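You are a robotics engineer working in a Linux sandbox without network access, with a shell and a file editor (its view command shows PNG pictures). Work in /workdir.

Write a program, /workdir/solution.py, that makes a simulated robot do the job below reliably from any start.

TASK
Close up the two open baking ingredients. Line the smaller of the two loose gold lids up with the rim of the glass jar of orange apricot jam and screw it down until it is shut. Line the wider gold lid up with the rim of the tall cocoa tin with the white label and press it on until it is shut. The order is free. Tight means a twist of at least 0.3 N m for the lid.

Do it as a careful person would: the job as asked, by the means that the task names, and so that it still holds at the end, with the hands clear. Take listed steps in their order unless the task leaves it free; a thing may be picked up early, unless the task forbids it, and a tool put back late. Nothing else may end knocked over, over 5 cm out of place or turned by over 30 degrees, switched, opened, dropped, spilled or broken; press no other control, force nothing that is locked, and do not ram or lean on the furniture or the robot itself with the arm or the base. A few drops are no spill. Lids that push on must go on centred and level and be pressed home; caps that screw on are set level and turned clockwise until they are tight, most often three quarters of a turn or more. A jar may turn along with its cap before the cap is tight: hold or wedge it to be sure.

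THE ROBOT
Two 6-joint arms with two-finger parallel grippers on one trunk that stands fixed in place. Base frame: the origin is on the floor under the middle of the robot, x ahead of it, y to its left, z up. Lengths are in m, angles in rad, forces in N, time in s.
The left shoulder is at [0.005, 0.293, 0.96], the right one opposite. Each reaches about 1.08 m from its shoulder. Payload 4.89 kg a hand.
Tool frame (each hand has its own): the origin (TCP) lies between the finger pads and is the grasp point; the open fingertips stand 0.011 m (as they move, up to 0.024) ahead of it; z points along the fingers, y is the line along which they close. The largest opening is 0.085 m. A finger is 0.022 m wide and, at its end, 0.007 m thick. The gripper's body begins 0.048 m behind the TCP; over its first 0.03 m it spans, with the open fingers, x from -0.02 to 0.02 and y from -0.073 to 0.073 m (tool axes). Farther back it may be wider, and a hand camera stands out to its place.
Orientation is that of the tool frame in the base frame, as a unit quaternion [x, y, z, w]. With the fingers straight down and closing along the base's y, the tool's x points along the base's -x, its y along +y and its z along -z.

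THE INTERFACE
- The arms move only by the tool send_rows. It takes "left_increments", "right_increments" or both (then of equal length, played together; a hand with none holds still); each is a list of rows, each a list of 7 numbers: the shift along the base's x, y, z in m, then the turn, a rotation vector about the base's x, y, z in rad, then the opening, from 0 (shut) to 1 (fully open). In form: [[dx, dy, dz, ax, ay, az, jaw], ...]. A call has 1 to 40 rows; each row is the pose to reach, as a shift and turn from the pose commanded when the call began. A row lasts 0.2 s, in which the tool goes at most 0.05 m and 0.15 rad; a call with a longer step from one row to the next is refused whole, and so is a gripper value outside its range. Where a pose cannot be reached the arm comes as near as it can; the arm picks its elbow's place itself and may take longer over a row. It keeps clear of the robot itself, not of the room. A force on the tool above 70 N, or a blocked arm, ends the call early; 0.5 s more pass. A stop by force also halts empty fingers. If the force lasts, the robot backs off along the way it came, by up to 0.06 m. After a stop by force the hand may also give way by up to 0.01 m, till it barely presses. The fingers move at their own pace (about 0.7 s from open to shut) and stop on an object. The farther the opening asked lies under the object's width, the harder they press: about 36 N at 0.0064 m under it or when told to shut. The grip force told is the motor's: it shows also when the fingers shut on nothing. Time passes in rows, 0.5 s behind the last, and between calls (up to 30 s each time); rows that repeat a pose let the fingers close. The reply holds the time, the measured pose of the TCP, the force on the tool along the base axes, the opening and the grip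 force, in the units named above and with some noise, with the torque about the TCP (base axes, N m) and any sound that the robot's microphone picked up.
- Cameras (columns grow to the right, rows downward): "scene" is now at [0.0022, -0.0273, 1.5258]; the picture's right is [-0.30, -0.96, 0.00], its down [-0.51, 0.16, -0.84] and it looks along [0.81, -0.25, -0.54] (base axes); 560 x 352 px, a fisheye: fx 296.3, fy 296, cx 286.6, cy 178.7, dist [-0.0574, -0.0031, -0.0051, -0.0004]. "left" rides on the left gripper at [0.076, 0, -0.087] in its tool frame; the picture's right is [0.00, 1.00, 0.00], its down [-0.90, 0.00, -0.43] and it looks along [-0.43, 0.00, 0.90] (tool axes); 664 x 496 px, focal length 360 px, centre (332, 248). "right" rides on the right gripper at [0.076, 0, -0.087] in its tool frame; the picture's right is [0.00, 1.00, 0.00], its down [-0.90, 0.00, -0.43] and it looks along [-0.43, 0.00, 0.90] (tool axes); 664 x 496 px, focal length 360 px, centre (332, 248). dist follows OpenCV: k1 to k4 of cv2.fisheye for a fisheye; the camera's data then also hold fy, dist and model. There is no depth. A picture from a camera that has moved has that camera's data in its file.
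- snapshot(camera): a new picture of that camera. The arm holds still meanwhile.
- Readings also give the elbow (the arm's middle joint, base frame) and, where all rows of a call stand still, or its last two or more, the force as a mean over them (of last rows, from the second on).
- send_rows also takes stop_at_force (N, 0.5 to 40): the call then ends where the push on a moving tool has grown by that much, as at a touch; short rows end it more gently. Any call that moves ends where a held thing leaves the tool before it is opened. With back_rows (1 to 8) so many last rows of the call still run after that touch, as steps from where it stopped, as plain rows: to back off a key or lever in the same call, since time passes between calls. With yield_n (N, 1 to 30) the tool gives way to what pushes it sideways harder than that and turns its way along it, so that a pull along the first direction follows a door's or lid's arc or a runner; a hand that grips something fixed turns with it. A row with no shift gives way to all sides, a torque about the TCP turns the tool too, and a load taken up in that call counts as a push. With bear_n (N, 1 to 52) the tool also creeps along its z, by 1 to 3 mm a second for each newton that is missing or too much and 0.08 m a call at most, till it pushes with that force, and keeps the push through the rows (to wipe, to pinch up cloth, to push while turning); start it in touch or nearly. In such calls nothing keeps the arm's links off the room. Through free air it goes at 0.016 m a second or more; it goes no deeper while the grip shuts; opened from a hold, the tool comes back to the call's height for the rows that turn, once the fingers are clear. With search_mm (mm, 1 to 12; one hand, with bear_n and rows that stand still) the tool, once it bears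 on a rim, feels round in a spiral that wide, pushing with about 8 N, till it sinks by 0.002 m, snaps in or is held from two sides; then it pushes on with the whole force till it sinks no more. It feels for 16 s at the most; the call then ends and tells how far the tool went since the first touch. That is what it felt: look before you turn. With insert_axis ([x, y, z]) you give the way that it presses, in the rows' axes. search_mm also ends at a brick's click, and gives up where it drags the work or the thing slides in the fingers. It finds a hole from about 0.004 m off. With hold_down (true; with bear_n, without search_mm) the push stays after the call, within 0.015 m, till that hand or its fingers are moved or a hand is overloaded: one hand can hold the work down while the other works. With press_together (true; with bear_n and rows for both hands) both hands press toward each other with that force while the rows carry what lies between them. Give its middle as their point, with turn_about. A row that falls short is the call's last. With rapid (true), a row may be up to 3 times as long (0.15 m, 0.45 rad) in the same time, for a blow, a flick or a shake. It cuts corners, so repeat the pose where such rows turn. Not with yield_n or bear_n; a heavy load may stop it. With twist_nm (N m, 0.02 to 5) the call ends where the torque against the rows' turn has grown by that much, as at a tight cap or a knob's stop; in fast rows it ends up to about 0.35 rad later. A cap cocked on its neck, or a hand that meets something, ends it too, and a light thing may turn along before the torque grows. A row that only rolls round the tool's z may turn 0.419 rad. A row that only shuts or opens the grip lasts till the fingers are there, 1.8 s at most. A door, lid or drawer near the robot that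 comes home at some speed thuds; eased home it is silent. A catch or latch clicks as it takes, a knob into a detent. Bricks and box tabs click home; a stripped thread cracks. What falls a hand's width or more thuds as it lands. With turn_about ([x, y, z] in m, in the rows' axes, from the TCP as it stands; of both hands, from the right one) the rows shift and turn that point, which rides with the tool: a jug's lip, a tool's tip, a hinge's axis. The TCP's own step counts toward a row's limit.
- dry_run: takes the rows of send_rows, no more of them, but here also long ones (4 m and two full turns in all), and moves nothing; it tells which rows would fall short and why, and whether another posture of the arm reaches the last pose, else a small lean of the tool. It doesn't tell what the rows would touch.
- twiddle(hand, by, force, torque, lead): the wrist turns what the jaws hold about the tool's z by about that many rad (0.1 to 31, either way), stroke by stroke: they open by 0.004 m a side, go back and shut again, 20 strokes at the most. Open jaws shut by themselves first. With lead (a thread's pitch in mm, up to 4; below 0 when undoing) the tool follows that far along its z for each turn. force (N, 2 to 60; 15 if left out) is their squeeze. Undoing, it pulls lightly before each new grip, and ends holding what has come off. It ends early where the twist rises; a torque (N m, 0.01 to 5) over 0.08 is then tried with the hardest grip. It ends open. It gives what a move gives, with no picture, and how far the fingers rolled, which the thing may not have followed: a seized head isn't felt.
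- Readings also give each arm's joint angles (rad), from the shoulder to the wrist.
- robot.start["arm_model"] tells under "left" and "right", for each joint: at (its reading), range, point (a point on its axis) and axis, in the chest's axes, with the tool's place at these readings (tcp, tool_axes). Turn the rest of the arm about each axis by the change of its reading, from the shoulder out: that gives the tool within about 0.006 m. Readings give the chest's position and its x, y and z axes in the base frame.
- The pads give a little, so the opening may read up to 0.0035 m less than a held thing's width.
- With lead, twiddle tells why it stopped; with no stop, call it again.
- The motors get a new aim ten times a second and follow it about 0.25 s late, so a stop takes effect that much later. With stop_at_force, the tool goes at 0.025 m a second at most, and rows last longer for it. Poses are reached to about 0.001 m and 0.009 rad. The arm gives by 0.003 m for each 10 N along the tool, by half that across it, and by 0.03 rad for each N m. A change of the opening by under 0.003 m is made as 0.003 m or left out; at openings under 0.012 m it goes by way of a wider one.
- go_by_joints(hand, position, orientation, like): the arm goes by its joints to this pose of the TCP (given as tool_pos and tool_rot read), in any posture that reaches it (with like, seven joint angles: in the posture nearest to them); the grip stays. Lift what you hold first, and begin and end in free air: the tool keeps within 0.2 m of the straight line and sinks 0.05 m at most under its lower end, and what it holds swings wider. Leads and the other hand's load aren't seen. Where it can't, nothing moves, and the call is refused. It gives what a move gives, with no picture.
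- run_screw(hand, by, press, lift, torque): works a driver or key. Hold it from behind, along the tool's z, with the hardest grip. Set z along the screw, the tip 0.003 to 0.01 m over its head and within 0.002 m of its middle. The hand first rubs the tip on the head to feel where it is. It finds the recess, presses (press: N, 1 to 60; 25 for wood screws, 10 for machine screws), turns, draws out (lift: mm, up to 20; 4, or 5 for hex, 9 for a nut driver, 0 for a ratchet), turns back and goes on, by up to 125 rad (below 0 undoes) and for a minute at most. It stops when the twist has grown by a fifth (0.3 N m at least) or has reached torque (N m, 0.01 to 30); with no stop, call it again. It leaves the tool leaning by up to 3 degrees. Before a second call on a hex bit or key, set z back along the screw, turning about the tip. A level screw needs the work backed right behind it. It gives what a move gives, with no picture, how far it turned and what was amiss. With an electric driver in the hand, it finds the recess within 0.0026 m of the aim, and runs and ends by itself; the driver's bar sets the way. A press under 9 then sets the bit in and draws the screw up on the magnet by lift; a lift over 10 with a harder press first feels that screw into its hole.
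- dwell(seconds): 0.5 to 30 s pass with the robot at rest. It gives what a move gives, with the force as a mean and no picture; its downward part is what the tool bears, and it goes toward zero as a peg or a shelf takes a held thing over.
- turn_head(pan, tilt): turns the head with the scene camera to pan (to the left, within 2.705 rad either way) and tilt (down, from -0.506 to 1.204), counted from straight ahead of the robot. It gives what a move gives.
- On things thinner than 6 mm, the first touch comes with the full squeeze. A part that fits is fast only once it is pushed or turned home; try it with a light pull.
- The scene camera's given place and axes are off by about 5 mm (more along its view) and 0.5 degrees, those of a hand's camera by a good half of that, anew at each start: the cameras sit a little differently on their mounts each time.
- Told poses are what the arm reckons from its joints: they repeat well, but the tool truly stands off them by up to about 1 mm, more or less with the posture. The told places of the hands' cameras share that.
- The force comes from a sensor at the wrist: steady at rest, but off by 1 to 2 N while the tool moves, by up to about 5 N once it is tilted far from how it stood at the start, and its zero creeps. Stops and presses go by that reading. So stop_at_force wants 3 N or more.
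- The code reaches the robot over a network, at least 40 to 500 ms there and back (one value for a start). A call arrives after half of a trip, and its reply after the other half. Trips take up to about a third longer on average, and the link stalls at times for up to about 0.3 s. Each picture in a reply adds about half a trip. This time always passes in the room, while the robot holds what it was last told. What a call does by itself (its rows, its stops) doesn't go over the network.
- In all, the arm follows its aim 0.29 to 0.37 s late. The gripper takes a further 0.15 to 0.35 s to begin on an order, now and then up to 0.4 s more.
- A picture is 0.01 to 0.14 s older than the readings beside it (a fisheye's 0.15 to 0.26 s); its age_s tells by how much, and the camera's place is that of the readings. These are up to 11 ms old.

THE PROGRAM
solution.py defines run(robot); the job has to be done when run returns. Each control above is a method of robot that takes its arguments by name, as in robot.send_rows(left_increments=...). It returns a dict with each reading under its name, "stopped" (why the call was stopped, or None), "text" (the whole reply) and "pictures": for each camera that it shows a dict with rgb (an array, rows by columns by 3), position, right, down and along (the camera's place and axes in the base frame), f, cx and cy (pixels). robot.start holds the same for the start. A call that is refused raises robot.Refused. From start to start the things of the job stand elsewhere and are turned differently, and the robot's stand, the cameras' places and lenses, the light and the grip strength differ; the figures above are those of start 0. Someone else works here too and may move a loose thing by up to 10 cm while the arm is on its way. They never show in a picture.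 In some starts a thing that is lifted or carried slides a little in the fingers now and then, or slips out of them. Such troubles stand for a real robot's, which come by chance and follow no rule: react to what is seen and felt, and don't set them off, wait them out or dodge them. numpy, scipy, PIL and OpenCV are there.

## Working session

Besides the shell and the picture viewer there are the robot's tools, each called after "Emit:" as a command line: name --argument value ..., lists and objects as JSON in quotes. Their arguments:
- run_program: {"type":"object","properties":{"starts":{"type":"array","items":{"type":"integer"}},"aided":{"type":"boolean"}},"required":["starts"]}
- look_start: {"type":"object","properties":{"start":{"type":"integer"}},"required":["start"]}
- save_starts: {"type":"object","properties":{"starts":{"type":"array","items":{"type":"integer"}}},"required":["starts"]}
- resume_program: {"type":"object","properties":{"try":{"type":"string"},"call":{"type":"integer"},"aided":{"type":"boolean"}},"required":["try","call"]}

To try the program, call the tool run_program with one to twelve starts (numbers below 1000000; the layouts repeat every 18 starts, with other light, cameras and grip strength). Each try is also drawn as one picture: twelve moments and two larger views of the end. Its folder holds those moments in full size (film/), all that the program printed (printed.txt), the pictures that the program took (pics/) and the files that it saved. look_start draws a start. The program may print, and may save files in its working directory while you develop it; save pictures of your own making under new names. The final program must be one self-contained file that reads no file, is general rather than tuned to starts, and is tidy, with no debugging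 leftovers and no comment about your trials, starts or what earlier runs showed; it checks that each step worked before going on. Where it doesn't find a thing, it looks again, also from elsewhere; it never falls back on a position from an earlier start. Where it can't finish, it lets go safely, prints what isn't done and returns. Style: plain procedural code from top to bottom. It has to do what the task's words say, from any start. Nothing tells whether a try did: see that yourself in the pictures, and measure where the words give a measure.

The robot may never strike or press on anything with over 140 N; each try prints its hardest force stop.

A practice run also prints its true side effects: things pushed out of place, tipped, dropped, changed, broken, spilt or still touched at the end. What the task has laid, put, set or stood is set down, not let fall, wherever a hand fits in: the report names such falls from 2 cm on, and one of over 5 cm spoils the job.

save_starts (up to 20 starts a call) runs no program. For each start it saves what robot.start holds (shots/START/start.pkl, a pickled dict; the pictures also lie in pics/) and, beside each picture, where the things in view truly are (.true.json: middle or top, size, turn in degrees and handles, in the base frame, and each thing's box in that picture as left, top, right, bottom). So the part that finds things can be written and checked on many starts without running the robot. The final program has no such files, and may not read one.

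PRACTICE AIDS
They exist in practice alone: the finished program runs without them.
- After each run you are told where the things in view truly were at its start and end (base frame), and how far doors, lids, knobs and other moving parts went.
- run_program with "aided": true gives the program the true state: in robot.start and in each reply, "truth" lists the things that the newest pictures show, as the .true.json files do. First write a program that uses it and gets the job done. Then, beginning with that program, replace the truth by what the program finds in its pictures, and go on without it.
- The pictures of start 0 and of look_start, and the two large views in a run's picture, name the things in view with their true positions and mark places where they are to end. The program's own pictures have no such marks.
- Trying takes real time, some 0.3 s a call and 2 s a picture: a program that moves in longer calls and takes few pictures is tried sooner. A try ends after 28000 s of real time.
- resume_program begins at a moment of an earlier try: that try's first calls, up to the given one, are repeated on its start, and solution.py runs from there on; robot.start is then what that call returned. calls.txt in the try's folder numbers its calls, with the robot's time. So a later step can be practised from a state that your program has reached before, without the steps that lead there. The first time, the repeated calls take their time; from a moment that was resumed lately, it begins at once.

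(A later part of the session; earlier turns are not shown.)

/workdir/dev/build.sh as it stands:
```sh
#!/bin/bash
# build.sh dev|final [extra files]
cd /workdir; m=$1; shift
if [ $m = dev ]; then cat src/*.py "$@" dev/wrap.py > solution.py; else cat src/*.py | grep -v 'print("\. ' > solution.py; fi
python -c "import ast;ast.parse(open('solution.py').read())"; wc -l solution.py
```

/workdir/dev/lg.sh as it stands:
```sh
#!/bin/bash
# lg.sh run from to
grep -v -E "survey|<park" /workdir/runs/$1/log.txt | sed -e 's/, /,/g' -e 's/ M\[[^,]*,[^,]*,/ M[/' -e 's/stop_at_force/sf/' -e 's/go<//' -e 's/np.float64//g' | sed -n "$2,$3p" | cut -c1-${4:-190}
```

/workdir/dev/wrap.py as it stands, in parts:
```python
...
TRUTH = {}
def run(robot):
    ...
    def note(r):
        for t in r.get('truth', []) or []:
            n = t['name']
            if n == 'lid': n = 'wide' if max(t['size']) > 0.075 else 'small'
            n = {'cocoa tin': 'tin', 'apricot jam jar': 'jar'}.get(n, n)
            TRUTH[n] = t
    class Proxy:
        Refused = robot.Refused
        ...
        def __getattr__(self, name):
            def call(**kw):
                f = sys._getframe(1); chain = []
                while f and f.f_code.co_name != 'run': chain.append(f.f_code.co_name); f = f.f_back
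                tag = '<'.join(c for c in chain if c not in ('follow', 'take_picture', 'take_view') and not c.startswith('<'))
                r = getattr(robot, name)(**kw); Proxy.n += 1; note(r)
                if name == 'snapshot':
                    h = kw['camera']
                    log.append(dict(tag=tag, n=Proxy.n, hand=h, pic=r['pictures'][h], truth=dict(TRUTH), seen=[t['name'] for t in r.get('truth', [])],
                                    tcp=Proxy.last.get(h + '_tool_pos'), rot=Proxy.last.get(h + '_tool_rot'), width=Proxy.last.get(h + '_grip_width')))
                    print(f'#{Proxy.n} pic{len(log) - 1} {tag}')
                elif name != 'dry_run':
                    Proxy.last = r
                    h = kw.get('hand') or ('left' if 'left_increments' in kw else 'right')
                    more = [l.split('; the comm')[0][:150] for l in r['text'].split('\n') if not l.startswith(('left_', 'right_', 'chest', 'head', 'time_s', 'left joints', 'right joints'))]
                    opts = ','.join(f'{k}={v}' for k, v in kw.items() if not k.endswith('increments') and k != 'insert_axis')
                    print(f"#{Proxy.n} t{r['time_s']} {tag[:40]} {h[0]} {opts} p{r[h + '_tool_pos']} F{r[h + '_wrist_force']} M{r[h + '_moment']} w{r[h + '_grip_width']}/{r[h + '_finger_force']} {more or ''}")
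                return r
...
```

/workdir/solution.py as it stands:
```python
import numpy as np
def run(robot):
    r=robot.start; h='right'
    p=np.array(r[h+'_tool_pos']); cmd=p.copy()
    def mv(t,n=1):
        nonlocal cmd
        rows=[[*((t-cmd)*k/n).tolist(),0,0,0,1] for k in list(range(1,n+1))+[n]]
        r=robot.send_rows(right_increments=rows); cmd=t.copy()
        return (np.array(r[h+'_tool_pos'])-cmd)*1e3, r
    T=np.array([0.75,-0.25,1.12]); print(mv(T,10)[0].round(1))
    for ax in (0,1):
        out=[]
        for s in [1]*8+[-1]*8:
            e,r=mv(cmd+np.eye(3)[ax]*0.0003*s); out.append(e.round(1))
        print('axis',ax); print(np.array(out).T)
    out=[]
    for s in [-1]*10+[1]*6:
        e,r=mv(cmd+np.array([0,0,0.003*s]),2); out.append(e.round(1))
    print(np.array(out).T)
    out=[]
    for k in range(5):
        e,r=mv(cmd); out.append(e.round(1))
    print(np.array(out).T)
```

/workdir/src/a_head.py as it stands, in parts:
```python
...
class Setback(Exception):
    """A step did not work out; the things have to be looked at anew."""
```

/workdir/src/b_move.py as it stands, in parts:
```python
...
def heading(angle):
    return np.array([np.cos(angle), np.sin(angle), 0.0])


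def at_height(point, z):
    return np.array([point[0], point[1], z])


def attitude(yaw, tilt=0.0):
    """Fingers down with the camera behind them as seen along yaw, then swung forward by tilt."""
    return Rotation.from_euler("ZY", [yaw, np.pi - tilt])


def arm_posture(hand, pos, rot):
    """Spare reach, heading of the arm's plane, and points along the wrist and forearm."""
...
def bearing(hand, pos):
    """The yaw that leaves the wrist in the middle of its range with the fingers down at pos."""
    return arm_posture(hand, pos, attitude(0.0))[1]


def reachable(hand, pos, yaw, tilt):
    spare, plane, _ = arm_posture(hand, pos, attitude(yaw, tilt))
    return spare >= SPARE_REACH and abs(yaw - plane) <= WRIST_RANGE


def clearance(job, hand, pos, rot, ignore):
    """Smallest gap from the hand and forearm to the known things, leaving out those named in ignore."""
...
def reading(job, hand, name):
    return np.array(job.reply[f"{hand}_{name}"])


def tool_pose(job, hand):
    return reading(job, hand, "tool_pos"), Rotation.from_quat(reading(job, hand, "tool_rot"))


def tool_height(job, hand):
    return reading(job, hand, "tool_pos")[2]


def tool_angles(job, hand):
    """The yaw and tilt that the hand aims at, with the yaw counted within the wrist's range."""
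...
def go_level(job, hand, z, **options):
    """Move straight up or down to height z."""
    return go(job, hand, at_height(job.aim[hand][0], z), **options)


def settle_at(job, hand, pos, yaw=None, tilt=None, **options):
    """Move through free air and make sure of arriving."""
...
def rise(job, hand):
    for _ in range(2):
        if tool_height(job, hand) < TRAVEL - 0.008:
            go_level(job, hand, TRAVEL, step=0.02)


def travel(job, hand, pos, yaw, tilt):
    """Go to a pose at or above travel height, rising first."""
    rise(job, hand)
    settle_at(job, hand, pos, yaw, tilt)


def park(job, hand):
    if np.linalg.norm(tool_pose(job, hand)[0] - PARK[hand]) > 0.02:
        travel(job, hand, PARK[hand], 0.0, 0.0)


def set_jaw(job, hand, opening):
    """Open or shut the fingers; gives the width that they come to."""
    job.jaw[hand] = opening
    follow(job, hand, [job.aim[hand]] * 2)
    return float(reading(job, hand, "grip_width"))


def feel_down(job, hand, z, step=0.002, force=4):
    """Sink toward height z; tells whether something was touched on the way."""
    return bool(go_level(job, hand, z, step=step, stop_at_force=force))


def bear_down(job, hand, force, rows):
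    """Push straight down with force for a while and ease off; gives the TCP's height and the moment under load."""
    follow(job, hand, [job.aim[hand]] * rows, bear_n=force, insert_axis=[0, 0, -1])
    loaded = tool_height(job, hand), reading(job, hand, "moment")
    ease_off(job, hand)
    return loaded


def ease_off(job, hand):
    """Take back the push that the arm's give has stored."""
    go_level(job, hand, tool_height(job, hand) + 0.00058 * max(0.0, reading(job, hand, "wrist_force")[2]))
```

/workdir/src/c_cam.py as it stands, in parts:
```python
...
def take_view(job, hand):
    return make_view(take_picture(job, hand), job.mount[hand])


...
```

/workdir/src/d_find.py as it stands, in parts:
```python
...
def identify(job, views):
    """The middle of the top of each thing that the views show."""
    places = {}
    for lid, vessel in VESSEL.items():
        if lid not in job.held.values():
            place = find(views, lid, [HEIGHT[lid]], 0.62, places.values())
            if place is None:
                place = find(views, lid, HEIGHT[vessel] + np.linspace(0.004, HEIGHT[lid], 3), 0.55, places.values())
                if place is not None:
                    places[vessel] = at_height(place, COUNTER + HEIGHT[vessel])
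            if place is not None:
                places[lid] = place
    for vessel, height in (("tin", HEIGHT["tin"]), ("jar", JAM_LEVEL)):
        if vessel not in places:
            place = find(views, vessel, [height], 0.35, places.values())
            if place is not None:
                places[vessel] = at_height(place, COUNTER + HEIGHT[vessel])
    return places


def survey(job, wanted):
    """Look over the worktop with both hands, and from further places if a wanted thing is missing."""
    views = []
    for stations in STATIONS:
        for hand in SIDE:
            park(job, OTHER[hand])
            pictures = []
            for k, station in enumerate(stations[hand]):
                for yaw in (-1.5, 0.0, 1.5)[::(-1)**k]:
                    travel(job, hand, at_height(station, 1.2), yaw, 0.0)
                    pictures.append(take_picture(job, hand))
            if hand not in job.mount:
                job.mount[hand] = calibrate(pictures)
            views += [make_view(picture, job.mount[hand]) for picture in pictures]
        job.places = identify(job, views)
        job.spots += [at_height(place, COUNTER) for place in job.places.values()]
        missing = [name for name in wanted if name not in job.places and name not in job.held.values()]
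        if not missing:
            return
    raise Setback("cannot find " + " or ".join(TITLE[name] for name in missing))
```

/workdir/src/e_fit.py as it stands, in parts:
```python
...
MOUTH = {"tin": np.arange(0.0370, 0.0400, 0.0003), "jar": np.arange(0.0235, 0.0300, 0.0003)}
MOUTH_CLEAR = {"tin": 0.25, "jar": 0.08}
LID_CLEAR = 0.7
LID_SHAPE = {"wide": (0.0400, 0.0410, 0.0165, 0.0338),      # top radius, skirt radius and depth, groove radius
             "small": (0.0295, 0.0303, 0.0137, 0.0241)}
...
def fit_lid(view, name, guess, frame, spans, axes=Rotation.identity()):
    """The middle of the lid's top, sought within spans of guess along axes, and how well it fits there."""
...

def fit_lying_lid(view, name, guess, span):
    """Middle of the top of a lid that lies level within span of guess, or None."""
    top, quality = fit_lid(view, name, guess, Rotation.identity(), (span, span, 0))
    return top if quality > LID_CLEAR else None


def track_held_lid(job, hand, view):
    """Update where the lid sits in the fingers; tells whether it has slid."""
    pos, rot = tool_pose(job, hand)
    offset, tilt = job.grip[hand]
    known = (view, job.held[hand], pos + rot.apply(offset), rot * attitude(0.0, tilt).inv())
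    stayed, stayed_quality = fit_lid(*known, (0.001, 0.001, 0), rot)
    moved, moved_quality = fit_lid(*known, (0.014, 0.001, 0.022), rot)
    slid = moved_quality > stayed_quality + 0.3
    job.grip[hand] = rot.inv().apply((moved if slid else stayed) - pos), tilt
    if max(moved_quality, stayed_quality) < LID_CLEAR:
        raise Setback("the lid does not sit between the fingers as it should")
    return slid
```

```bash
cd /workdir; python - <<'EOF'
p='src/e_fit.py'; s=open(p).read()
s=s.replace('LID_CLEAR = 0.7\n','')
s=s.replace("return top if quality > LID_CLEAR else None","return top if quality > 0.85 else None").replace("max(moved_quality, stayed_quality) < LID_CLEAR","max(moved_quality, stayed_quality) < 0.65")
s=s.replace('''def fit_lying_lid(view, name, guess, span):''','''def fit_lying_lid(view, name, guess, span=0.012):''')
s=s.replace('MOUTH_CLEAR = {"tin": 0.25, "jar": 0.08}','MOUTH_CLEAR = {"tin": 0.25, "jar": 0.06}')
open(p,'w').write(s)
EOF
cat > src/f_carry.py <<'EOF'
# ---------------------------------------------------------------- carrying a lid

GRIP_DEPTH = {"wide": 0.0040, "small": -0.0055}     # of the TCP below the lid's top
OPENING = {"wide": 1.0, "small": 0.9}
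GRIP_WIDTH = {"wide": (0.078, 0.087), "small": (0.055, 0.064)}
TILTS = (0.0, -0.09, -0.18, -0.27, -0.36, -0.45)


def nearest_hands(point):
    return sorted(SIDE, key=lambda hand: np.linalg.norm(point - SHOULDER[hand]))


def choose_yaw(job, hand, pos, tilt, ignore, wish):
    """A yaw for coming straight down to pos, clear of the other things and facing away from the light."""
    best, best_merit = None, -np.inf
    for yaw in bearing(hand, pos) + np.linspace(-WRIST_RANGE, WRIST_RANGE, 55):
        if all(reachable(hand, at_height(pos, z), yaw, tilt) for z in (pos[2], TRAVEL)):
            gap = clearance(job, hand, pos, attitude(yaw, tilt), ignore)
            merit = min(gap, 0.035) - 0.005 * max(np.cos(yaw), -0.5) - 0.0005 * abs(yaw - wish)
            if gap > 0.004 and merit > best_merit:
                best, best_merit = yaw, merit
    return best


def look_down_on(job, hand, point, wish):
    """A view from straight above point, or as nearly as the arm allows, with a yaw near wish."""
    yaws = sorted(bearing(hand, point) + np.linspace(-WRIST_RANGE, WRIST_RANGE, 37), key=lambda yaw: abs(yaw - wish))
    for tilt, yaw in itertools.product((-0.07, -0.25, -0.45, -0.65), yaws):
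        pos = point - attitude(yaw, tilt).apply(CAMERA + [-0.014, 0, 0.2])
        pos[2] = max(pos[2], TRAVEL)
        if reachable(hand, pos, yaw, tilt):
            park(job, OTHER[hand])
            travel(job, hand, pos, yaw, tilt)
            return take_view(job, hand)
    raise Setback(f"the {hand} hand cannot get above its work")


def measure(job, view, name, **options):
    """Put the thing's place right by this view; tells whether it was already nearly so."""
    guess = job.places[name]
    place = (fit_lying_lid if name in VESSEL else fit_mouth)(view, name, guess, **options)
    if place is None:
        raise Setback(f"{TITLE[name]} is no longer where it was")
    job.places[name] = place
    return np.linalg.norm(place - guess) < 0.003


def locate(job, hand, name, wish):
    """The middle of the thing's top, measured from straight above."""
    for _ in range(3):
        if measure(job, look_down_on(job, hand, job.places[name], wish), name):
            return job.places[name]
    raise Setback(f"{TITLE[name]} does not keep its place")


def grip_point(lid, top):
    return top - GRIP_DEPTH[lid] * UP


def at_work(lid, top):
    """The things that the hand is meant to come close to when the lid's top is at top."""
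    return (lid, VESSEL[lid]) if top[2] > COUNTER + HEIGHT[VESSEL[lid]] else (lid,)


def choose_carry(job, lid, start, goal):
    """Hand, tilt and yaw for taking the lid at start so that it can be set down at goal, or None."""
    for tilt, hand in itertools.product(TILTS, nearest_hands(goal)):
        yaws = [choose_yaw(job, hand, grip_point(lid, top), tilt, at_work(lid, top), 0.0) for top in (start, goal)]
        if None not in yaws:
            return hand, yaws[0], tilt
    return None


def pick_up(job, lid, hand, yaw, tilt):
    top = locate(job, hand, lid, yaw)
    job.jaw[hand] = OPENING[lid]
    travel(job, hand, at_height(top, TRAVEL), yaw, tilt)
    settle_at(job, hand, top + 0.019 * UP, yaw, tilt, stop_at_force=6)
    if not measure(job, take_view(job, hand), lid):
        raise Setback(f"{TITLE[lid]} has been moved")
    top = job.places[lid]
    settle_at(job, hand, top + 0.016 * UP, yaw, tilt)
    feel_down(job, hand, grip_point(lid, top)[2], step=0.001, force=8)
    if tool_height(job, hand) > top[2] + 0.0085 - 0.008 * tilt:
        raise Setback(f"the fingers do not get down around {TITLE[lid]}")
    if not GRIP_WIDTH[lid][0] < set_jaw(job, hand, 0.0) < GRIP_WIDTH[lid][1]:
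        raise Setback(f"the fingers missed {TITLE[lid]}")
    pos, rot = tool_pose(job, hand)
    top = fit_lid(take_view(job, hand), lid, top, Rotation.identity(), (0.002, 0.002, 0))[0]
    job.held[hand], job.grip[hand] = lid, (rot.inv().apply(top - pos), tilt)
    print(". grip", (job.grip[hand][0] * 1e3).round(1), round(tilt, 2))
    del job.places[lid]
    rise(job, hand)


def carry_pose(job, hand, top):
    """Position, yaw and tilt of the hand that put the held lid level with its top at top; yaw is None if none serves."""
    lid, (offset, tilt) = job.held[hand], job.grip[hand]
    yaw = choose_yaw(job, hand, top - offset[2] * -UP, tilt, at_work(lid, top), tool_angles(job, hand)[0])
    return (None if yaw is None else top - attitude(yaw, tilt).apply(offset)), yaw, tilt


def let_go(job, hand, top):
    lid, job.held[hand] = job.held[hand], None
    job.places[lid] = top
    set_jaw(job, hand, OPENING[lid])
    go_level(job, hand, tool_height(job, hand) + 0.03, step=0.003)
    rise(job, hand)


def free_spots(job, lid):
    """Places for the lid's top where a lid has lain before and nothing else stands now."""
    return [at_height(spot, COUNTER + HEIGHT[lid]) for spot in job.spots
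            if all(np.linalg.norm((spot - place)[:2]) > RADIUS[lid] + RADIUS[name] + 0.01
                   for name, place in job.places.items() if name != lid)]


def lay_down(job, hand, spots):
    """Set the held lid down on the worktop at the first of these spots that serves."""
    for spot in spots:
        pos, yaw, tilt = carry_pose(job, hand, spot)
        if yaw is not None:
            park(job, OTHER[hand])
            travel(job, hand, at_height(pos, TRAVEL), yaw, tilt)
            if not feel_down(job, hand, pos[2] + 0.03, step=0.02):
                feel_down(job, hand, pos[2] - 0.02)
                return let_go(job, hand, spot)
    raise Setback(f"there is no room to lay {TITLE[job.held[hand]]} down")


def fetch(job, lid, seat):
    """Get the lid into a hand that can take it to seat, by way of a spot between the arms if need be."""
    plan = choose_carry(job, lid, job.places[lid], seat)
    if plan is None:
        for spot in free_spots(job, lid):
            relay = choose_carry(job, lid, job.places[lid], spot)
            if relay and choose_carry(job, lid, spot, seat):
                pick_up(job, lid, *relay)
                lay_down(job, relay[0], [spot])
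                plan = choose_carry(job, lid, spot, seat)
                break
        else:
            raise Setback(f"no hand can take {TITLE[lid]} to {TITLE[VESSEL[lid]]}")
    print(". plan", plan)
    pick_up(job, lid, *plan)


def seat_lid(job, hand, seat):
    """Lower the held lid until its top is at seat. Where it catches on the rim, the moment on the
    hand tells on which side, and the next go is aimed a little toward that side."""
    lid = job.held[hand]
    for _ in range(8):
        home, yaw, tilt = carry_pose(job, hand, seat)
        sideways, _, depth = job.grip[hand][0]
        if yaw is None or abs(sideways) > 0.008 or depth < -GRIP_DEPTH[lid] - 0.008:
            lay_down(job, hand, free_spots(job, lid))
            raise Setback(f"{TITLE[lid]} needs a new grip")
        hover = home + (HEIGHT[lid] + 0.004) * UP
        if np.linalg.norm((hover - job.aim[hand][0])[:2]) > 0.005:
            travel(job, hand, at_height(hover, TRAVEL), yaw, tilt)
        settle_at(job, hand, hover, yaw, tilt, stop_at_force=6)
        unloaded = reading(job, hand, "moment")
        if track_held_lid(job, hand, take_view(job, hand)):
            continue
        if not feel_down(job, hand, home[2] - 0.008):
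            raise Setback(f"{TITLE[lid]} does not meet the rim")
        height, moment = bear_down(job, hand, 7, rows=4)
        side = np.cross(UP, moment - unloaded)
        print(". down", round((height - home[2]) * 1e3, 1), (side / 7 * 1e3).round(0))
        if not track_held_lid(job, hand, take_view(job, hand)):
            if height < home[2] + SEAT_SLACK[lid]:
                return
            seat = seat + 0.0008 * side / (np.linalg.norm(side) + 0.01)
        go_level(job, hand, hover[2], step=0.005)
    raise Setback(f"{TITLE[lid]} does not go onto the rim")


def put_on(job, lid):
    """Fetch the lid and set it on its vessel; gives the hand, which still holds it, and the place of the lid's top."""
    vessel = VESSEL[lid]
    if lid not in job.held.values():
        fetch(job, lid, job.places[vessel] + SEAT[lid] * UP)
    hand = next(hand for hand in SIDE if job.held[hand] == lid)
    yaw = carry_pose(job, hand, job.places[vessel] + SEAT[lid] * UP)[1]
    seat = locate(job, hand, vessel, tool_angles(job, hand)[0] if yaw is None else yaw) + SEAT[lid] * UP
    track_held_lid(job, hand, take_view(job, hand))
    seat_lid(job, hand, seat)
    return hand, seat


EOF
sed -i 's/top - offset\[2\] \* -UP/top + offset[2] * UP/' src/f_carry.py
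cat > src/g_close.py <<'EOF'
# ---------------------------------------------------------------- closing the tin

def lies_on_vessel(job, lid):
    return lid in job.places and job.places[lid][2] > job.places[VESSEL[lid]][2]


def choose_touch(job, top, ignore):
    for tilt, hand in itertools.product(TILTS, nearest_hands(top)):
        yaw = choose_yaw(job, hand, top + 0.024 * UP, tilt, ignore, tool_angles(job, hand)[0])
        if yaw is not None:
            return hand, yaw, tilt
    raise Setback("no hand reaches the lid")


def press_on(job, lid, force):
    """Press on the middle of the lid with the shut fingertips; gives the height at which they end."""
    hand, yaw, tilt = choose_touch(job, job.places[lid], at_work(lid, job.places[lid]))
    top = locate(job, hand, lid, yaw)
    tip = attitude(yaw, tilt).apply([0.011 * np.sign(tilt), 0, 0.024])
    job.jaw[hand] = 0.0
    travel(job, hand, at_height(top - tip, TRAVEL), yaw, tilt)
    settle_at(job, hand, top - tip + 0.016 * UP, yaw, tilt, stop_at_force=6)
    feel_down(job, hand, top[2] - tip[2] - 0.016)
    level = bear_down(job, hand, force, rows=10)[0] + tip[2]
    print(". pressed", round(level, 4))
    rise(job, hand)
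    set_jaw(job, hand, 1.0)
    return level


def close_tin(job):
    if not lies_on_vessel(job, "wide"):
        hand, seat = put_on(job, "wide")
        bear_down(job, hand, 30, rows=8)
        let_go(job, hand, seat)
    if abs(press_on(job, "wide", 40) - (job.places["tin"][2] + SHUT["wide"])) > 0.003:
        raise Setback("the wide lid is not home")


# ---------------------------------------------------------------- closing the jar

HOLD_TILT = np.radians(60)
STROKE = 0.8        # the turning hand swings this far to either side of the holding hand
CAP_OPENING = 0.88


def hold_path(jar, yaw):
    """Poses of the left hand on its way to a side grip of the jar: above, before it and around it."""
    grip = at_height(jar, COUNTER + 0.052) - 0.008 * attitude(yaw, HOLD_TILT).apply(UP)
    before = grip - 0.075 * heading(yaw)
    return [at_height(before, TRAVEL + 0.07), before, grip]


def choose_hold(job, jar):
    """The yaw from which the left hand gets at the jar with the most room, or None."""
    best, best_merit = None, -np.inf
    for yaw in np.radians(np.arange(-70, 41, 5)):
        path, rot = hold_path(jar, yaw), attitude(yaw, HOLD_TILT)
        if all(arm_posture("left", pos, rot)[0] >= SPARE_REACH for pos in path):
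            gap = min(clearance(job, "left", pos, rot, ("jar", "small")) for pos in np.linspace(path[1], path[2], 4))
            merit = min(gap, 0.04) - 0.01 * abs(yaw + 0.4)
            if gap > 0.005 and merit > best_merit:
                best, best_merit = yaw, merit
    return best


def hold_jar(job, yaw):
    above, before, grip = hold_path(job.places["jar"], yaw)
    job.jaw["left"] = 1.0
    travel(job, "left", above, yaw, 0.0)
    job.holding = yaw
    settle_at(job, "left", above, yaw, HOLD_TILT)
    settle_at(job, "left", before, yaw, HOLD_TILT, stop_at_force=6)
    settle_at(job, "left", grip, yaw, HOLD_TILT, step=0.004, stop_at_force=5)
    if not 0.064 < set_jaw(job, "left", 0.0) < 0.076:
        raise Setback("the left hand missed the jar")


def release_jar(job):
    """Open both hands and take them away from the jar."""
    set_jaw(job, "right", CAP_OPENING)
    rise(job, "right")
    set_jaw(job, "left", 1.0)
    above, before, _ = hold_path(job.places["jar"], job.holding)
    if tool_height(job, "left") < before[2] + 0.01:
        go(job, "left", before, step=0.008)
    go(job, "left", above)
    go(job, "left", above, tilt=0.0)
    job.holding = None
    park(job, "left")


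def twist_cap(job, cap, yaw):
    """Turn the cap clockwise, stroke by stroke, until it resists; gives the angle turned and the twist that it bears."""
    turned, twist = 0.0, 0.0
    for _ in range(6):
        settle_at(job, "right", grip_point("small", cap), yaw + STROKE, 0.0, stop_at_force=8)
        zero = reading(job, "right", "moment")[2]
        if not GRIP_WIDTH["small"][0] < set_jaw(job, "right", 0.0) < GRIP_WIDTH["small"][1]:
            raise Setback("the fingers missed the lid on the jar")
        stopped = go(job, "right", job.aim["right"][0], yaw - STROKE, swing=0.06, bear_n=6, twist_nm=0.45)
        turned += yaw + STROKE - tool_angles(job, "right")[0]
        twist = reading(job, "right", "moment")[2] - zero
        ease_off(job, "right")
        if stopped or twist > 0.3:
            for _ in range(8):
                go(job, "right", job.aim["right"][0], tool_angles(job, "right")[0] - 0.015)
                twist = reading(job, "right", "moment")[2] - zero
                if twist > 0.5:
                    break
            print(". twist", round(np.degrees(turned)), round(twist, 2))
            if twist > 0.36:
                break
        set_jaw(job, "right", CAP_OPENING)
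    return turned, twist


def close_jar(job):
    if not lies_on_vessel(job, "small"):
        let_go(job, *put_on(job, "small"))
    yaw = choose_hold(job, job.places["jar"])
    if yaw is None:
        raise Setback("the left hand cannot get at the jar")
    job.jaw["right"] = CAP_OPENING
    job.places["jar"] = at_height(locate(job, "right", "small", yaw + STROKE), job.places["jar"][2])
    hold_jar(job, yaw)
    measure(job, take_view(job, "right"), "small")
    cap = at_height(job.places["small"], job.places["jar"][2] + SEAT["small"])
    travel(job, "right", at_height(cap, TRAVEL), yaw + STROKE, 0.0)
    turned, twist = twist_cap(job, cap, yaw)
    release_jar(job)
    if twist <= 0.36:
        raise Setback("the small lid does not get tight")


# ---------------------------------------------------------------- the job

def get_clear(job):
    """After a setback: let go of what is not carried, lift the hands off the work and feel what they hold."""
    if job.holding is not None:
        release_jar(job)
    for hand in SIDE:
        if not job.held[hand] and job.jaw[hand] < 0.5:
            set_jaw(job, hand, 1.0)
        lid, job.held[hand] = job.held[hand], None
        rise(job, hand)
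        if lid and set_jaw(job, hand, 0.0) > GRIP_WIDTH[lid][0]:
            job.held[hand] = lid
        elif lid:
            set_jaw(job, hand, 1.0)
            job.reply = job.robot.dwell(seconds=10)


def run(robot):
    job = SimpleNamespace(robot=robot, reply=robot.start, jaw=dict.fromkeys(SIDE, 1.0), held=dict.fromkeys(SIDE),
                          grip={}, mount={}, places={}, spots=[], holding=None)
    job.aim = {hand: tool_pose(job, hand) for hand in SIDE}
    for lid, close in (("wide", close_tin), ("small", close_jar)):
        for _ in range(4):
            try:
                survey(job, (lid, VESSEL[lid]))
                close(job)
                print(f"{TITLE[VESSEL[lid]]} is shut")
                break
            except Setback as setback:
                print(f"setback: {setback}")
                get_clear(job)
        else:
            print(f"not done: {TITLE[VESSEL[lid]]} is not shut")
    for hand in SIDE:
        park(job, hand)
EOF
python - <<'EOF'
p='/workdir/src/d_find.py'; s=open(p).read()
s=s.replace("job.spots += [at_height(place, COUNTER) for place in job.places.values()]","job.spots += [job.places[lid] for lid in VESSEL if lid in job.places and job.places[lid][2] < COUNTER + 0.02]")
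s=s.replace("HEIGHT[lid], 3), 0.55,","HEIGHT[lid], 3), 0.48,")
open(p,'w').write(s)
p='/workdir/dev/wrap.py'; s=open(p).read()
s=s.replace("""            TRUTH[n] = t
""","""            if n in TRUTH and n in TITLE and 'centre' in t and np.linalg.norm(np.subtract(t['centre'], TRUTH[n]['centre'])) > 0.008 and n not in VESSEL:
                print('TRUTH moved', n, TRUTH[n]['centre'], t['centre'])
            TRUTH[n] = t
""")
s=s.replace("""print(f'#{Proxy.n} pic{len(log) - 1} {tag}')""","""print(f'#{Proxy.n} pic{len(log) - 1} {tag[:30]}', *[(n, *TRUTH[n]['centre'], TRUTH[n].get('tilt')) for n in (('wide', 'tin') if 'close_tin' in tag else ('small', 'jar')) if n in TRUTH])""")
open(p,'w').write(s)
EOF
cat > dev/x1.py <<'EOF'

_seat = seat_lid
def seat_lid(job, hand, seat):
    lid = job.held[hand]
    home, yaw, tilt = carry_pose(job, hand, seat)
    hover = home + (HEIGHT[lid] + 0.004) * UP
    travel(job, hand, at_height(hover, TRAVEL), yaw, tilt)
    for d, a in [(0.001, 0), (0.001, 1.57), (0.001, 3.14), (0.001, 4.71), (0.002, 0.5), (0.002, 2.6), (0.002, 4.7), (0.004, 1.5), (0.004, 3.6)]:
        settle_at(job, hand, hover + d * heading(a), yaw, tilt, stop_at_force=6)
        unloaded = reading(job, hand, "moment")
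        feel_down(job, hand, home[2] - 0.008); first = tool_height(job, hand)
        height, moment = bear_down(job, hand, 7, rows=4)
        side = np.cross(UP, moment - unloaded)
        print("probe", (d * heading(a)[:2] * 1e3).round(1), round((first - home[2]) * 1e3, 1), round((height - home[2]) * 1e3, 1), (side[:2] / 7 * 1e3).round(0))
        go_level(job, hand, hover[2], step=0.005)
    _seat(job, hand, seat + [0.003, 0, 0])
EOF
dev/build.sh dev dev/x1.py
```

```text
913 solution.py
```

Emit:
run_program --starts '[0,1]' --aided true

```text
start 0: the program ran to its end; ended at 719 s after 386 calls; force stops 0; side effects: none; picture: runs/017_start0/film.png
truly, at the start (base frame, m): apricot jam jar middle [0.775, -0.369, 0.951], turned 165.0 degrees; cocoa tin middle [0.78, 0.02, 0.963], turned -90.0 degrees; lid middle [0.68, 0.13, 0.909], turned -90.0 degrees; lid middle [0.67, -0.04, 0.907], turned -90.0 degrees
truly, at the end (base frame, m): apricot jam jar middle [0.773, -0.371, 0.951], turned 165.0 degrees; cocoa tin middle [0.779, 0.022, 0.963], turned -90.0 degrees; lid middle [0.773, -0.371, 1.002], turned -107.0 degrees
truly, parts that move: top drawer slides from 0 (shut) to 475 (open) mm: 0 at the start, 0 to 0 on the way, 0 at the end; second drawer slides from 0 (shut) to 475 (open) mm: 0 at the start, 0 to 0 on the way, 0 at the end; left middle cupboard door turns from 0 (shut) to 108 (open) degrees: 0 at the start, 0 to 0 on the way, 0 at the end
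probe [1. 0.] 12.9 12.7 [-41.  -1.]
probe [0. 1.] 12.9 12.8 [  0. -31.]
probe [-1.  0.] 13.4 -0.7 [10.  4.]
probe [-0. -1.] 13.0 12.7 [-10.  39.]
probe [1.8 1. ] 13.1 12.9 [-26. -10.]
probe [-1.7  1. ] 13.0 12.9 [20. -4.]
probe [-0. -2.] 13.3 12.9 [11. 30.]
probe [0.3 4. ] 13.2 13.1 [-14. -17.]
probe [-3.6 -1.8] 13.0 12.8 [21. 13.]
the cocoa tin is shut
probe [1. 0.] 7.0 6.8 [-11.  -7.]
probe [0. 1.] -0.4 -0.5 [-14.   9.]
probe [-1.  0.] 6.9 1.2 [  1. -19.]
probe [-0. -1.] -0.5 -0.6 [21.  1.]
probe [1.8 1. ] 6.8 6.7 [-39.   1.]
probe [-1.7  1. ] 7.2 6.9 [ 20. -26.]
probe [-0. -2.] -0.4 -0.4 [-10.  31.]
probe [0.3 4. ] 7.0 6.8 [-23. -14.]
probe [-3.6 -1.8] 7.1 6.9 [13.  0.]
setback: the left hand falls short of its aim
setback: the left hand falls short of its aim
setback: the left hand falls short of its aim
setback: the left hand falls short of its aim
not done: the jam jar is not shut

start 1: the program ran to its end; ended at 1068 s after 706 calls; force stops 0; side effects: jam/cap is still touched; picture: runs/017_start1/film.png
truly, at the start (base frame, m): apricot jam jar middle [0.598, -0.276, 0.951], turned -135.0 degrees; cocoa tin middle [0.563, -0.157, 0.963], turned 131.0 degrees; lid middle [0.63, 0.13, 0.909], turned -90.0 degrees; lid middle [0.62, -0.04, 0.907], turned -90.0 degrees
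truly, at the end (base frame, m): apricot jam jar middle [0.582, -0.278, 0.951], turned -135.0 degrees; cocoa tin middle [0.562, -0.158, 0.963], turned 131.0 degrees; lid middle [0.42, -0.4, 1.188], turned -17.0 degrees; lid middle [0.562, -0.158, 1.02], turned -91.0 degrees
truly, parts that move: top drawer slides from 0 (shut) to 475 (open) mm: 0 at the start, 0 to 0 on the way, 0 at the end; second drawer slides from 0 (shut) to 475 (open) mm: 0 at the start, 0 to 0 on the way, 0 at the end; left middle cupboard door turns from 0 (shut) to 108 (open) degrees: 0 at the start, 0 to 0 on the way, 0 at the end
probe [1. 0.] 13.1 12.8 [-19.  -9.]
probe [0. 1.] 12.8 4.8 [ 1. -9.]
probe [-1.  0.] 12.7 4.6 [ 3. 13.]
probe [-0. -1.] 13.7 -0.4 [6. 1.]
probe [1.8 1. ] 12.5 12.2 [-36.  -9.]
probe [-1.7  1. ] 12.5 11.7 [20. 11.]
probe [-0. -2.] 12.0 11.1 [16. 36.]
probe [0.3 4. ] 12.6 12.2 [ -9. -19.]
probe [-3.6 -1.8] 12.4 12.1 [ 4. 17.]
the cocoa tin is shut
probe [1. 0.] 6.5 6.0 [-24. -16.]
probe [0. 1.] 6.7 4.5 [-26. -34.]
probe [-1.  0.] 0.8 -0.4 [9. 0.]
probe [-0. -1.] 6.7 6.4 [-27.   1.]
probe [1.8 1. ] 6.8 6.6 [-31.   7.]
probe [-1.7  1. ] 6.2 6.0 [-13. -23.]
probe [-0. -2.] 6.8 6.6 [-29.  11.]
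probe [0.3 4. ] 6.3 6.0 [ -3. -14.]
probe [-3.6 -1.8] 5.8 5.4 [ -4. -14.]
setback: the small lid does not go onto the rim
probe [1. 0.] 5.7 -0.4 [-7. 29.]
probe [0. 1.] 6.4 6.1 [ -6. -31.]
probe [-1.  0.] 6.1 5.0 [-14. -14.]
probe [-0. -1.] 6.3 6.0 [-20.  27.]
probe [1.8 1. ] 6.6 6.1 [-16.  29.]
probe [-1.7  1. ] 6.0 4.3 [-31. -14.]
probe [-0. -2.] 7.4 6.5 [-26.  41.]
probe [0.3 4. ] 5.7 5.3 [  3. -13.]
probe [-3.6 -1.8] 8.8 6.8 [29. 26.]
setback: the small lid does not go onto the rim
probe [1. 0.] -0.4 -0.4 [21.  1.]
probe [0. 1.] 6.7 6.4 [-27.  11.]
probe [-1.  0.] 6.1 5.9 [-10.   9.]
probe [-0. -1.] 6.5 6.3 [-44.  21.]
probe [1.8 1. ] 6.8 6.6 [-43.  -4.]
probe [-1.7  1. ] 6.0 5.7 [-3.  3.]
probe [-0. -2.] 6.7 6.5 [3. 4.]
probe [0.3 4. ] 6.0 5.6 [-17. -19.]
probe [-3.6 -1.8] 6.5 5.6 [-3. 36.]
setback: the small lid does not go onto the rim
probe [1. 0.] -0.6 -0.6 [ 20. -11.]
probe [0. 1.]
```

```bash
cd /workdir; dev/lg.sh 017_start0 1 2000 230 | grep -n -A8 "hold_jar" | head -12; echo; dev/lg.sh 017_start1 1 2000 200 | grep -v "^. find" | awk '/plan/{c++} c==2' | head -75
```

```text
352:#289 t491.2 settle_at<travel<hold_jar<close_jar l  p[0.5518,-0.1962,1.1504] F[0.2,-0.6,0.6] M[0.04] w0.0852/0.1 
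353:#290 t493.3 settle_at<travel<hold_jar<close_jar l  p[0.5517,-0.1969,1.1496] F[-0.1,-0.5,0.6] M[0.0] w0.0852/0.1 
354:#291 t495.5 settle_at<travel<hold_jar<close_jar l  p[0.5512,-0.1963,1.1496] F[0.0,-0.2,-0.2] M[0.01] w0.0852/0.1 
355-setback: the left hand falls short of its aim
356-. find wide 0.018 [ 0.8 -0.4] 0.32
357-. find wide 0.13 [0.775 0.022] 0.56
358-. find wide 0.137 [0.772 0.025] 0.43
359-. find wide 0.144 [0.77  0.016] 0.36
360-. find small 0.014 [ 0.804 -0.388] 0.24
361-. find small 0.107 [ 0.77  -0.371] 0.72
362-. find small 0.11199999999999999 [ 0.769 -0.371] 0.67
--

. plan ('right',(-1.3023567291293756),0.0)
#172 t282.3 settle_at<travel<look_down_on<locate< r  p[0.6396,-0.1067,1.0797] F[-0.1,0.1,-0.7] M[0.01] w0.0852/0.1 
#173 pic43 look_down_on<locate<pick_up<fe ('small',0.62,-0.04,0.907,0) ('jar',0.598,-0.276,0.951,0)
. lid small [4.  0.3 0. ] 1.4
#174 t283.6 settle_at<travel<look_down_on<locate< r  p[0.6434,-0.1064,1.0799] F[-0.6,0.3,-0.6] M[0.01] w0.0852/0.1 
#175 pic44 look_down_on<locate<pick_up<fe ('small',0.62,-0.04,0.907,0) ('jar',0.598,-0.276,0.951,0)
. lid small [0.3 0.1 0. ] 1.35
#176 t285.0 settle_at<travel<pick_up<fetch<put_on r  p[0.6219,-0.0395,1.0801] F[-0.5,-0.2,-0.8] M[0.0] w0.0771/0.1 
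#177 t291.8 settle_at<pick_up<fetch<put_on<close_ r sf=6 p[0.6219,-0.0402,0.9328] F[-0.8,-0.2,-0.3] M[0.02] w0.0771/0.1 
#178 pic45 pick_up<fetch<put_on<close_jar ('small',0.62,-0.04,0.907,0) ('jar',0.598,-0.276,0.951,0)
. lid small [-0.6 -0.2  0. ] 1.18
#179 t293.0 settle_at<pick_up<fetch<put_on<close_ r  p[0.6211,-0.0402,0.9302] F[0.0,0.6,-0.7] M[0.01] w0.0771/0.0 
#180 t296.1 go_level<feel_down<pick_up<fetch<put_ r sf=8 p[0.6208,-0.0406,0.9192] F[-0.2,0.5,-0.5] M[0.01] w0.0771/0.0 
#181 t298.4 set_jaw<pick_up<fetch<put_on<close_jar r  p[0.6208,-0.0407,0.9192] F[-0.4,0.5,-0.6] M[0.01] w0.0612/36.3 
#182 pic46 pick_up<fetch<put_on<close_jar ('small',0.62,-0.04,0.907,1) ('jar',0.598,-0.276,0.951,0)
. lid small [0.1 0.4 0. ] 1.15
. grip [0.6 0.7 5.2] 0.0
#183 t301.3 go_level<rise<pick_up<fetch<put_on<cl r  p[0.6209,-0.0406,1.0799] F[-0.9,0.1,-0.9] M[-0.01] w0.0612/36.6 
#184 t304.0 settle_at<travel<look_down_on<locate< r  p[0.5764,-0.3379,1.1113] F[-0.7,0.1,-0.7] M[0.01] w0.0612/36.4 
#185 pic47 look_down_on<locate<put_on<clo ('small',0.577,-0.336,1.099,4) ('jar',0.598,-0.276,0.951,0)
. mouth jar [-1.4 -3.3  0. ] 0.22
#186 t305.4 settle_at<travel<look_down_on<locate< r  p[0.5757,-0.342,1.1111] F[-0.4,-0.1,-0.9] M[0.01] w0.0612/36.2 
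#187 pic48 look_down_on<locate<put_on<clo ('small',0.576,-0.34,1.099,4) ('jar',0.598,-0.276,0.951,0)
. mouth jar [-0.2  0.   0. ] 0.24
#188 pic49 put_on<close_jar ('small',0.576,-0.34,1.099,4) ('jar',0.598,-0.276,0.951,0)
. lid small [-0.2  0.   0. ] 0.95
. lid small [ 0.   0.  -0.2] 0.95
#189 t307.6 settle_at<travel<seat_lid<put_on<clos r  p[0.599,-0.2761,1.0799] F[-0.7,-0.2,-1.1] M[0.01] w0.0612/36.5 
#190 t310.3 settle_at<seat_lid<put_on<close_jar r sf=6 p[0.5992,-0.2764,1.0329] F[-0.7,0.0,-0.8] M[0.02] w0.0612/36.4 
#191 t312.5 go_level<feel_down<seat_lid<put_on<cl r sf=4 p[0.5997,-0.2766,1.0217] F[-0.5,0.3,0.1] M[0.01] w0.0612/36.6 ['stopped in row 8 (right hand): the force on the tool changed by as much as was 
#192 t314.2 bear_down<seat_lid<put_on<close_jar r bear_n=7 p[0.5998,-0.2766,1.0212] F[-1.2,0.4,6.0] M[0.01] w0.0612/36.6 
#193 t315.3 go_level<ease_off<bear_down<seat_lid< r  p[0.5998,-0.2766,1.0214] F[-0.8,0.4,-0.1] M[0.01] w0.0612/36.0 
probe [1. 0.] 6.5 6.0 [-24. -16.]
#194 t316.8 go_level<seat_lid<put_on<close_jar r  p[0.5996,-0.2764,1.0325] F[-0.7,0.3,-1.1] M[-0.01] w0.0612/36.2 
#195 t317.9 settle_at<seat_lid<put_on<close_jar r sf=6 p[0.5988,-0.2752,1.0334] F[-1.0,0.0,-0.8] M[-0.01] w0.0612/36.1 
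#196 t320.1 go_level<feel_down<seat_lid<put_on<cl r sf=4 p[0.5989,-0.2754,1.0219] F[-0.3,0.7,0.1] M[0.0] w0.0612/36.0 ['stopped in row 9 (right hand): the force on the tool changed by as much as was a
#197 t321.8 bear_down<seat_lid<put_on<close_jar r bear_n=7 p[0.599,-0.2754,1.0197] F[-0.9,1.0,5.5] M[0.01] w0.0612/36.9 
#198 t322.9 go_level<ease_off<bear_down<seat_lid< r  p[0.5989,-0.2755,1.0198] F[-0.4,0.5,0.1] M[0.01] w0.0612/36.5 
probe [0. 1.] 6.7 4.5 [-26. -34.]
#199 t324.4 go_level<seat_lid<put_on<close_jar r  p[0.5988,-0.2755,1.0338] F[-0.1,0.3,-1.0] M[-0.02] w0.0612/36.8 
#200 t325.6 settle_at<seat_lid<put_on<close_jar r sf=6 p[0.5978,-0.2766,1.0338] F[0.0,-0.1,-0.6] M[-0.01] w0.0612/36.9 
#201 t328.5 go_level<feel_down<seat_lid<put_on<cl r sf=4 p[0.5975,-0.2764,1.016] F[-0.3,0.3,0.4] M[0.01] w0.0612/36.6 ['stopped in row 12 (right hand): the force on the tool changed by as much as was 
#202 t330.2 bear_down<seat_lid<put_on<close_jar r bear_n=7 p[0.5979,-0.2765,1.0148] F[-1.5,-0.1,5.8] M[0.03] w0.0612/37.1 
#203 t331.3 go_level<ease_off<bear_down<seat_lid< r  p[0.5981,-0.2764,1.0149] F[0.2,0.8,-0.5] M[0.01] w0.0612/36.3 
probe [-1.  0.] 0.8 -0.4 [9. 0.]
#204 t333.0 go_level<seat_lid<put_on<close_jar r  p[0.5976,-0.2763,1.0337] F[0.0,0.5,-1.4] M[-0.01] w0.0612/36.8 
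#205 t334.1 settle_at<seat_lid<put_on<close_jar r sf=6 p[0.5983,-0.2776,1.0336] F[-0.5,0.0,-1.2] M[0.0] w0.0612/36.9 
#206 t336.5 go_level<feel_down<seat_lid<put_on<cl r sf=4 p[0.5982,-0.2776,1.0219] F[-1.0,0.3,-0.2] M[0.0] w0.0612/36.8 ['stopped in row 9 (right hand): the force on the tool changed by as much as was 
#207 t338.1 bear_down<seat_lid<put_on<close_jar r bear_n=7 p[0.598,-0.2775,1.0216] F[-1.1,0.0,6.5] M[0.01] w0.0612/36.7 
#208 t339.2 go_level<ease_off<bear_down<seat_lid< r  p[0.598,-0.2775,1.0218] F[-0.6,0.2,0.2] M[0.01] w0.0612/36.4 
probe [-0. -1.] 6.7 6.4 [-27.   1.]
#209 t340.7 go_level<seat_lid<put_on<close_jar r  p[0.5987,-0.2777,1.0328] F[-0.5,0.5,-1.2] M[-0.02] w0.0612/36.5 
#210 t341.8 settle_at<seat_lid<put_on<close_jar r sf=6 p[0.6003,-0.2755,1.0334] F[-0.3,0.3,-1.3] M[0.0] w0.0612/36.3 
#211 t344.2 go_level<feel_down<seat_lid<put_on<cl r sf=4 p[0.6004,-0.2755,1.022] F[-0.3,0.3,-0.3] M[0.01] w0.0612/36.5 ['stopped in row 9 (right hand): the force on the tool changed by as much as was 
#212 t345.9 bear_down<seat_lid<put_on<close_jar r bear_n=7 p[0.6004,-0.2755,1.0218] F[-0.6,-0.2,6.4] M[0.02] w0.0612/36.7 
#213 t347.0 go_level<ease_off<bear_down<seat_lid< r  p[0.6003,-0.2755,1.022] F[-0.1,0.2,0.3] M[0.01] w0.0612/36.2 
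probe [1.8 1. ] 6.8 6.6 [-31.   7.]
#214 t348.5 go_level<seat_lid<put_on<close_jar r  p[0.5999,-0.2755,1.0327] F[-0.4,0.2,-0.9] M[-0.01] w0.0612/36.6 
#215 t349.6 settle_at<seat_lid<put_on<close_jar r sf=6 p[0.5972,-0.2755,1.0331] F[-0.6,0.0,-0.8] M[-0.02] w0.0612/36.7 
#216 t351.8 go_level<feel_down<seat_lid<put_on<cl r sf=4 p[0.5971,-0.2759,1.0214] F[-0.3,0.8,0.7] M[0.03] w0.0612/36.2 ['stopped in row 8 (right hand): the force on the tool changed by as much as was 
#217 t353.5 bear_down<seat_lid<put_on<close_jar r bear_n=7 p[0.5973,-0.2759,1.0212] F[-0.9,0.7,6.8] M[0.02] w0.0612/36.6 
#218 t354.6 go_level<ease_off<bear_down<seat_lid< r  p[0.5973,-0.2757,1.0222] F[-0.3,0.3,-0.2] M[0.01] w0.0612/36.3 
probe [-1.7  1. ] 6.2 6.0 [-13. -23.]
#219 t356.1 go_level<seat_lid<put_on<close_jar r  p[0.5973,-0.2757,1.0333] F[-0.6,0.4,-1.2] M[0.0] w0.0612/36.4 
#220 t357.1 settle_at<seat_lid<put_on<close_jar r sf=6 p[0.5984,-0.2788,1.0332] F[-0.4,0.4,-0.5] M[-0.01] w0.0612/36.9 
#221 t359.5 go_level<feel_down<seat_lid<put_on<cl r sf=4 p[0.5984,-0.2785,1.022] F[-0.2,0.5,-0.3] M[0.01] w0.0612/37.0 ['stopped in row 9 (right hand): the force on the tool changed by as much as was 
#222 t361.2 bear_down<seat_lid<put_on<close_jar r bear_n=7 p[0.5984,-0.2784,1.0218] F[-0.8,-0.3,6.3] M[0.04] w0.0612/36.5 
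#223 t362.3 go_level<ease_off<bear_down<seat_lid< r  p[0.5983,-0.2784,1.022] F[-0.4,0.3,0.0] M[0.02] w0.0612/36.5 
probe [-0. -2.] 6.8 6.6 [-29.  11.]
#224 t363.8 go_level<seat_lid<put_on<close_jar r  p[0.598,-0.2786,1.0335] F[-0.1,0.1,-0.8] M[-0.01] w0.0612/36.9 
#225 t364.9 settle_at<seat_lid<put_on<close_jar r sf=6 p[0.5987,-0.2727,1.0331] F[-0.7,0.3,-1.4] M[0.01] w0.0612/35.9 
#226 t367.2 go_level<feel_down<seat_lid<put_on<cl r sf=4 p[0.5992,-0.2724,1.0215] F[-0.6,0.1,0.9] M[0.02] w0.0612/36.8 ['stopped in row 9 (right hand): the force on the tool changed by as much as was 
#227 t368.9 bear_down<seat_lid<put_on<close_jar r bear_n=7 p[0.5992,-0.2724,1.0212] F[-1.3,0.3,6.7] M[0.01] w0.0612/36.1 
#228 t370.0 go_level<ease_off<bear_down<seat_lid< r  p[0.5992,-0.2724,1.0215] F[-0.5,0.2,0.3] M[0.0] w0.0612/36.6 
probe [0.3 4. ] 6.3 6.0 [ -3. -14.]
```

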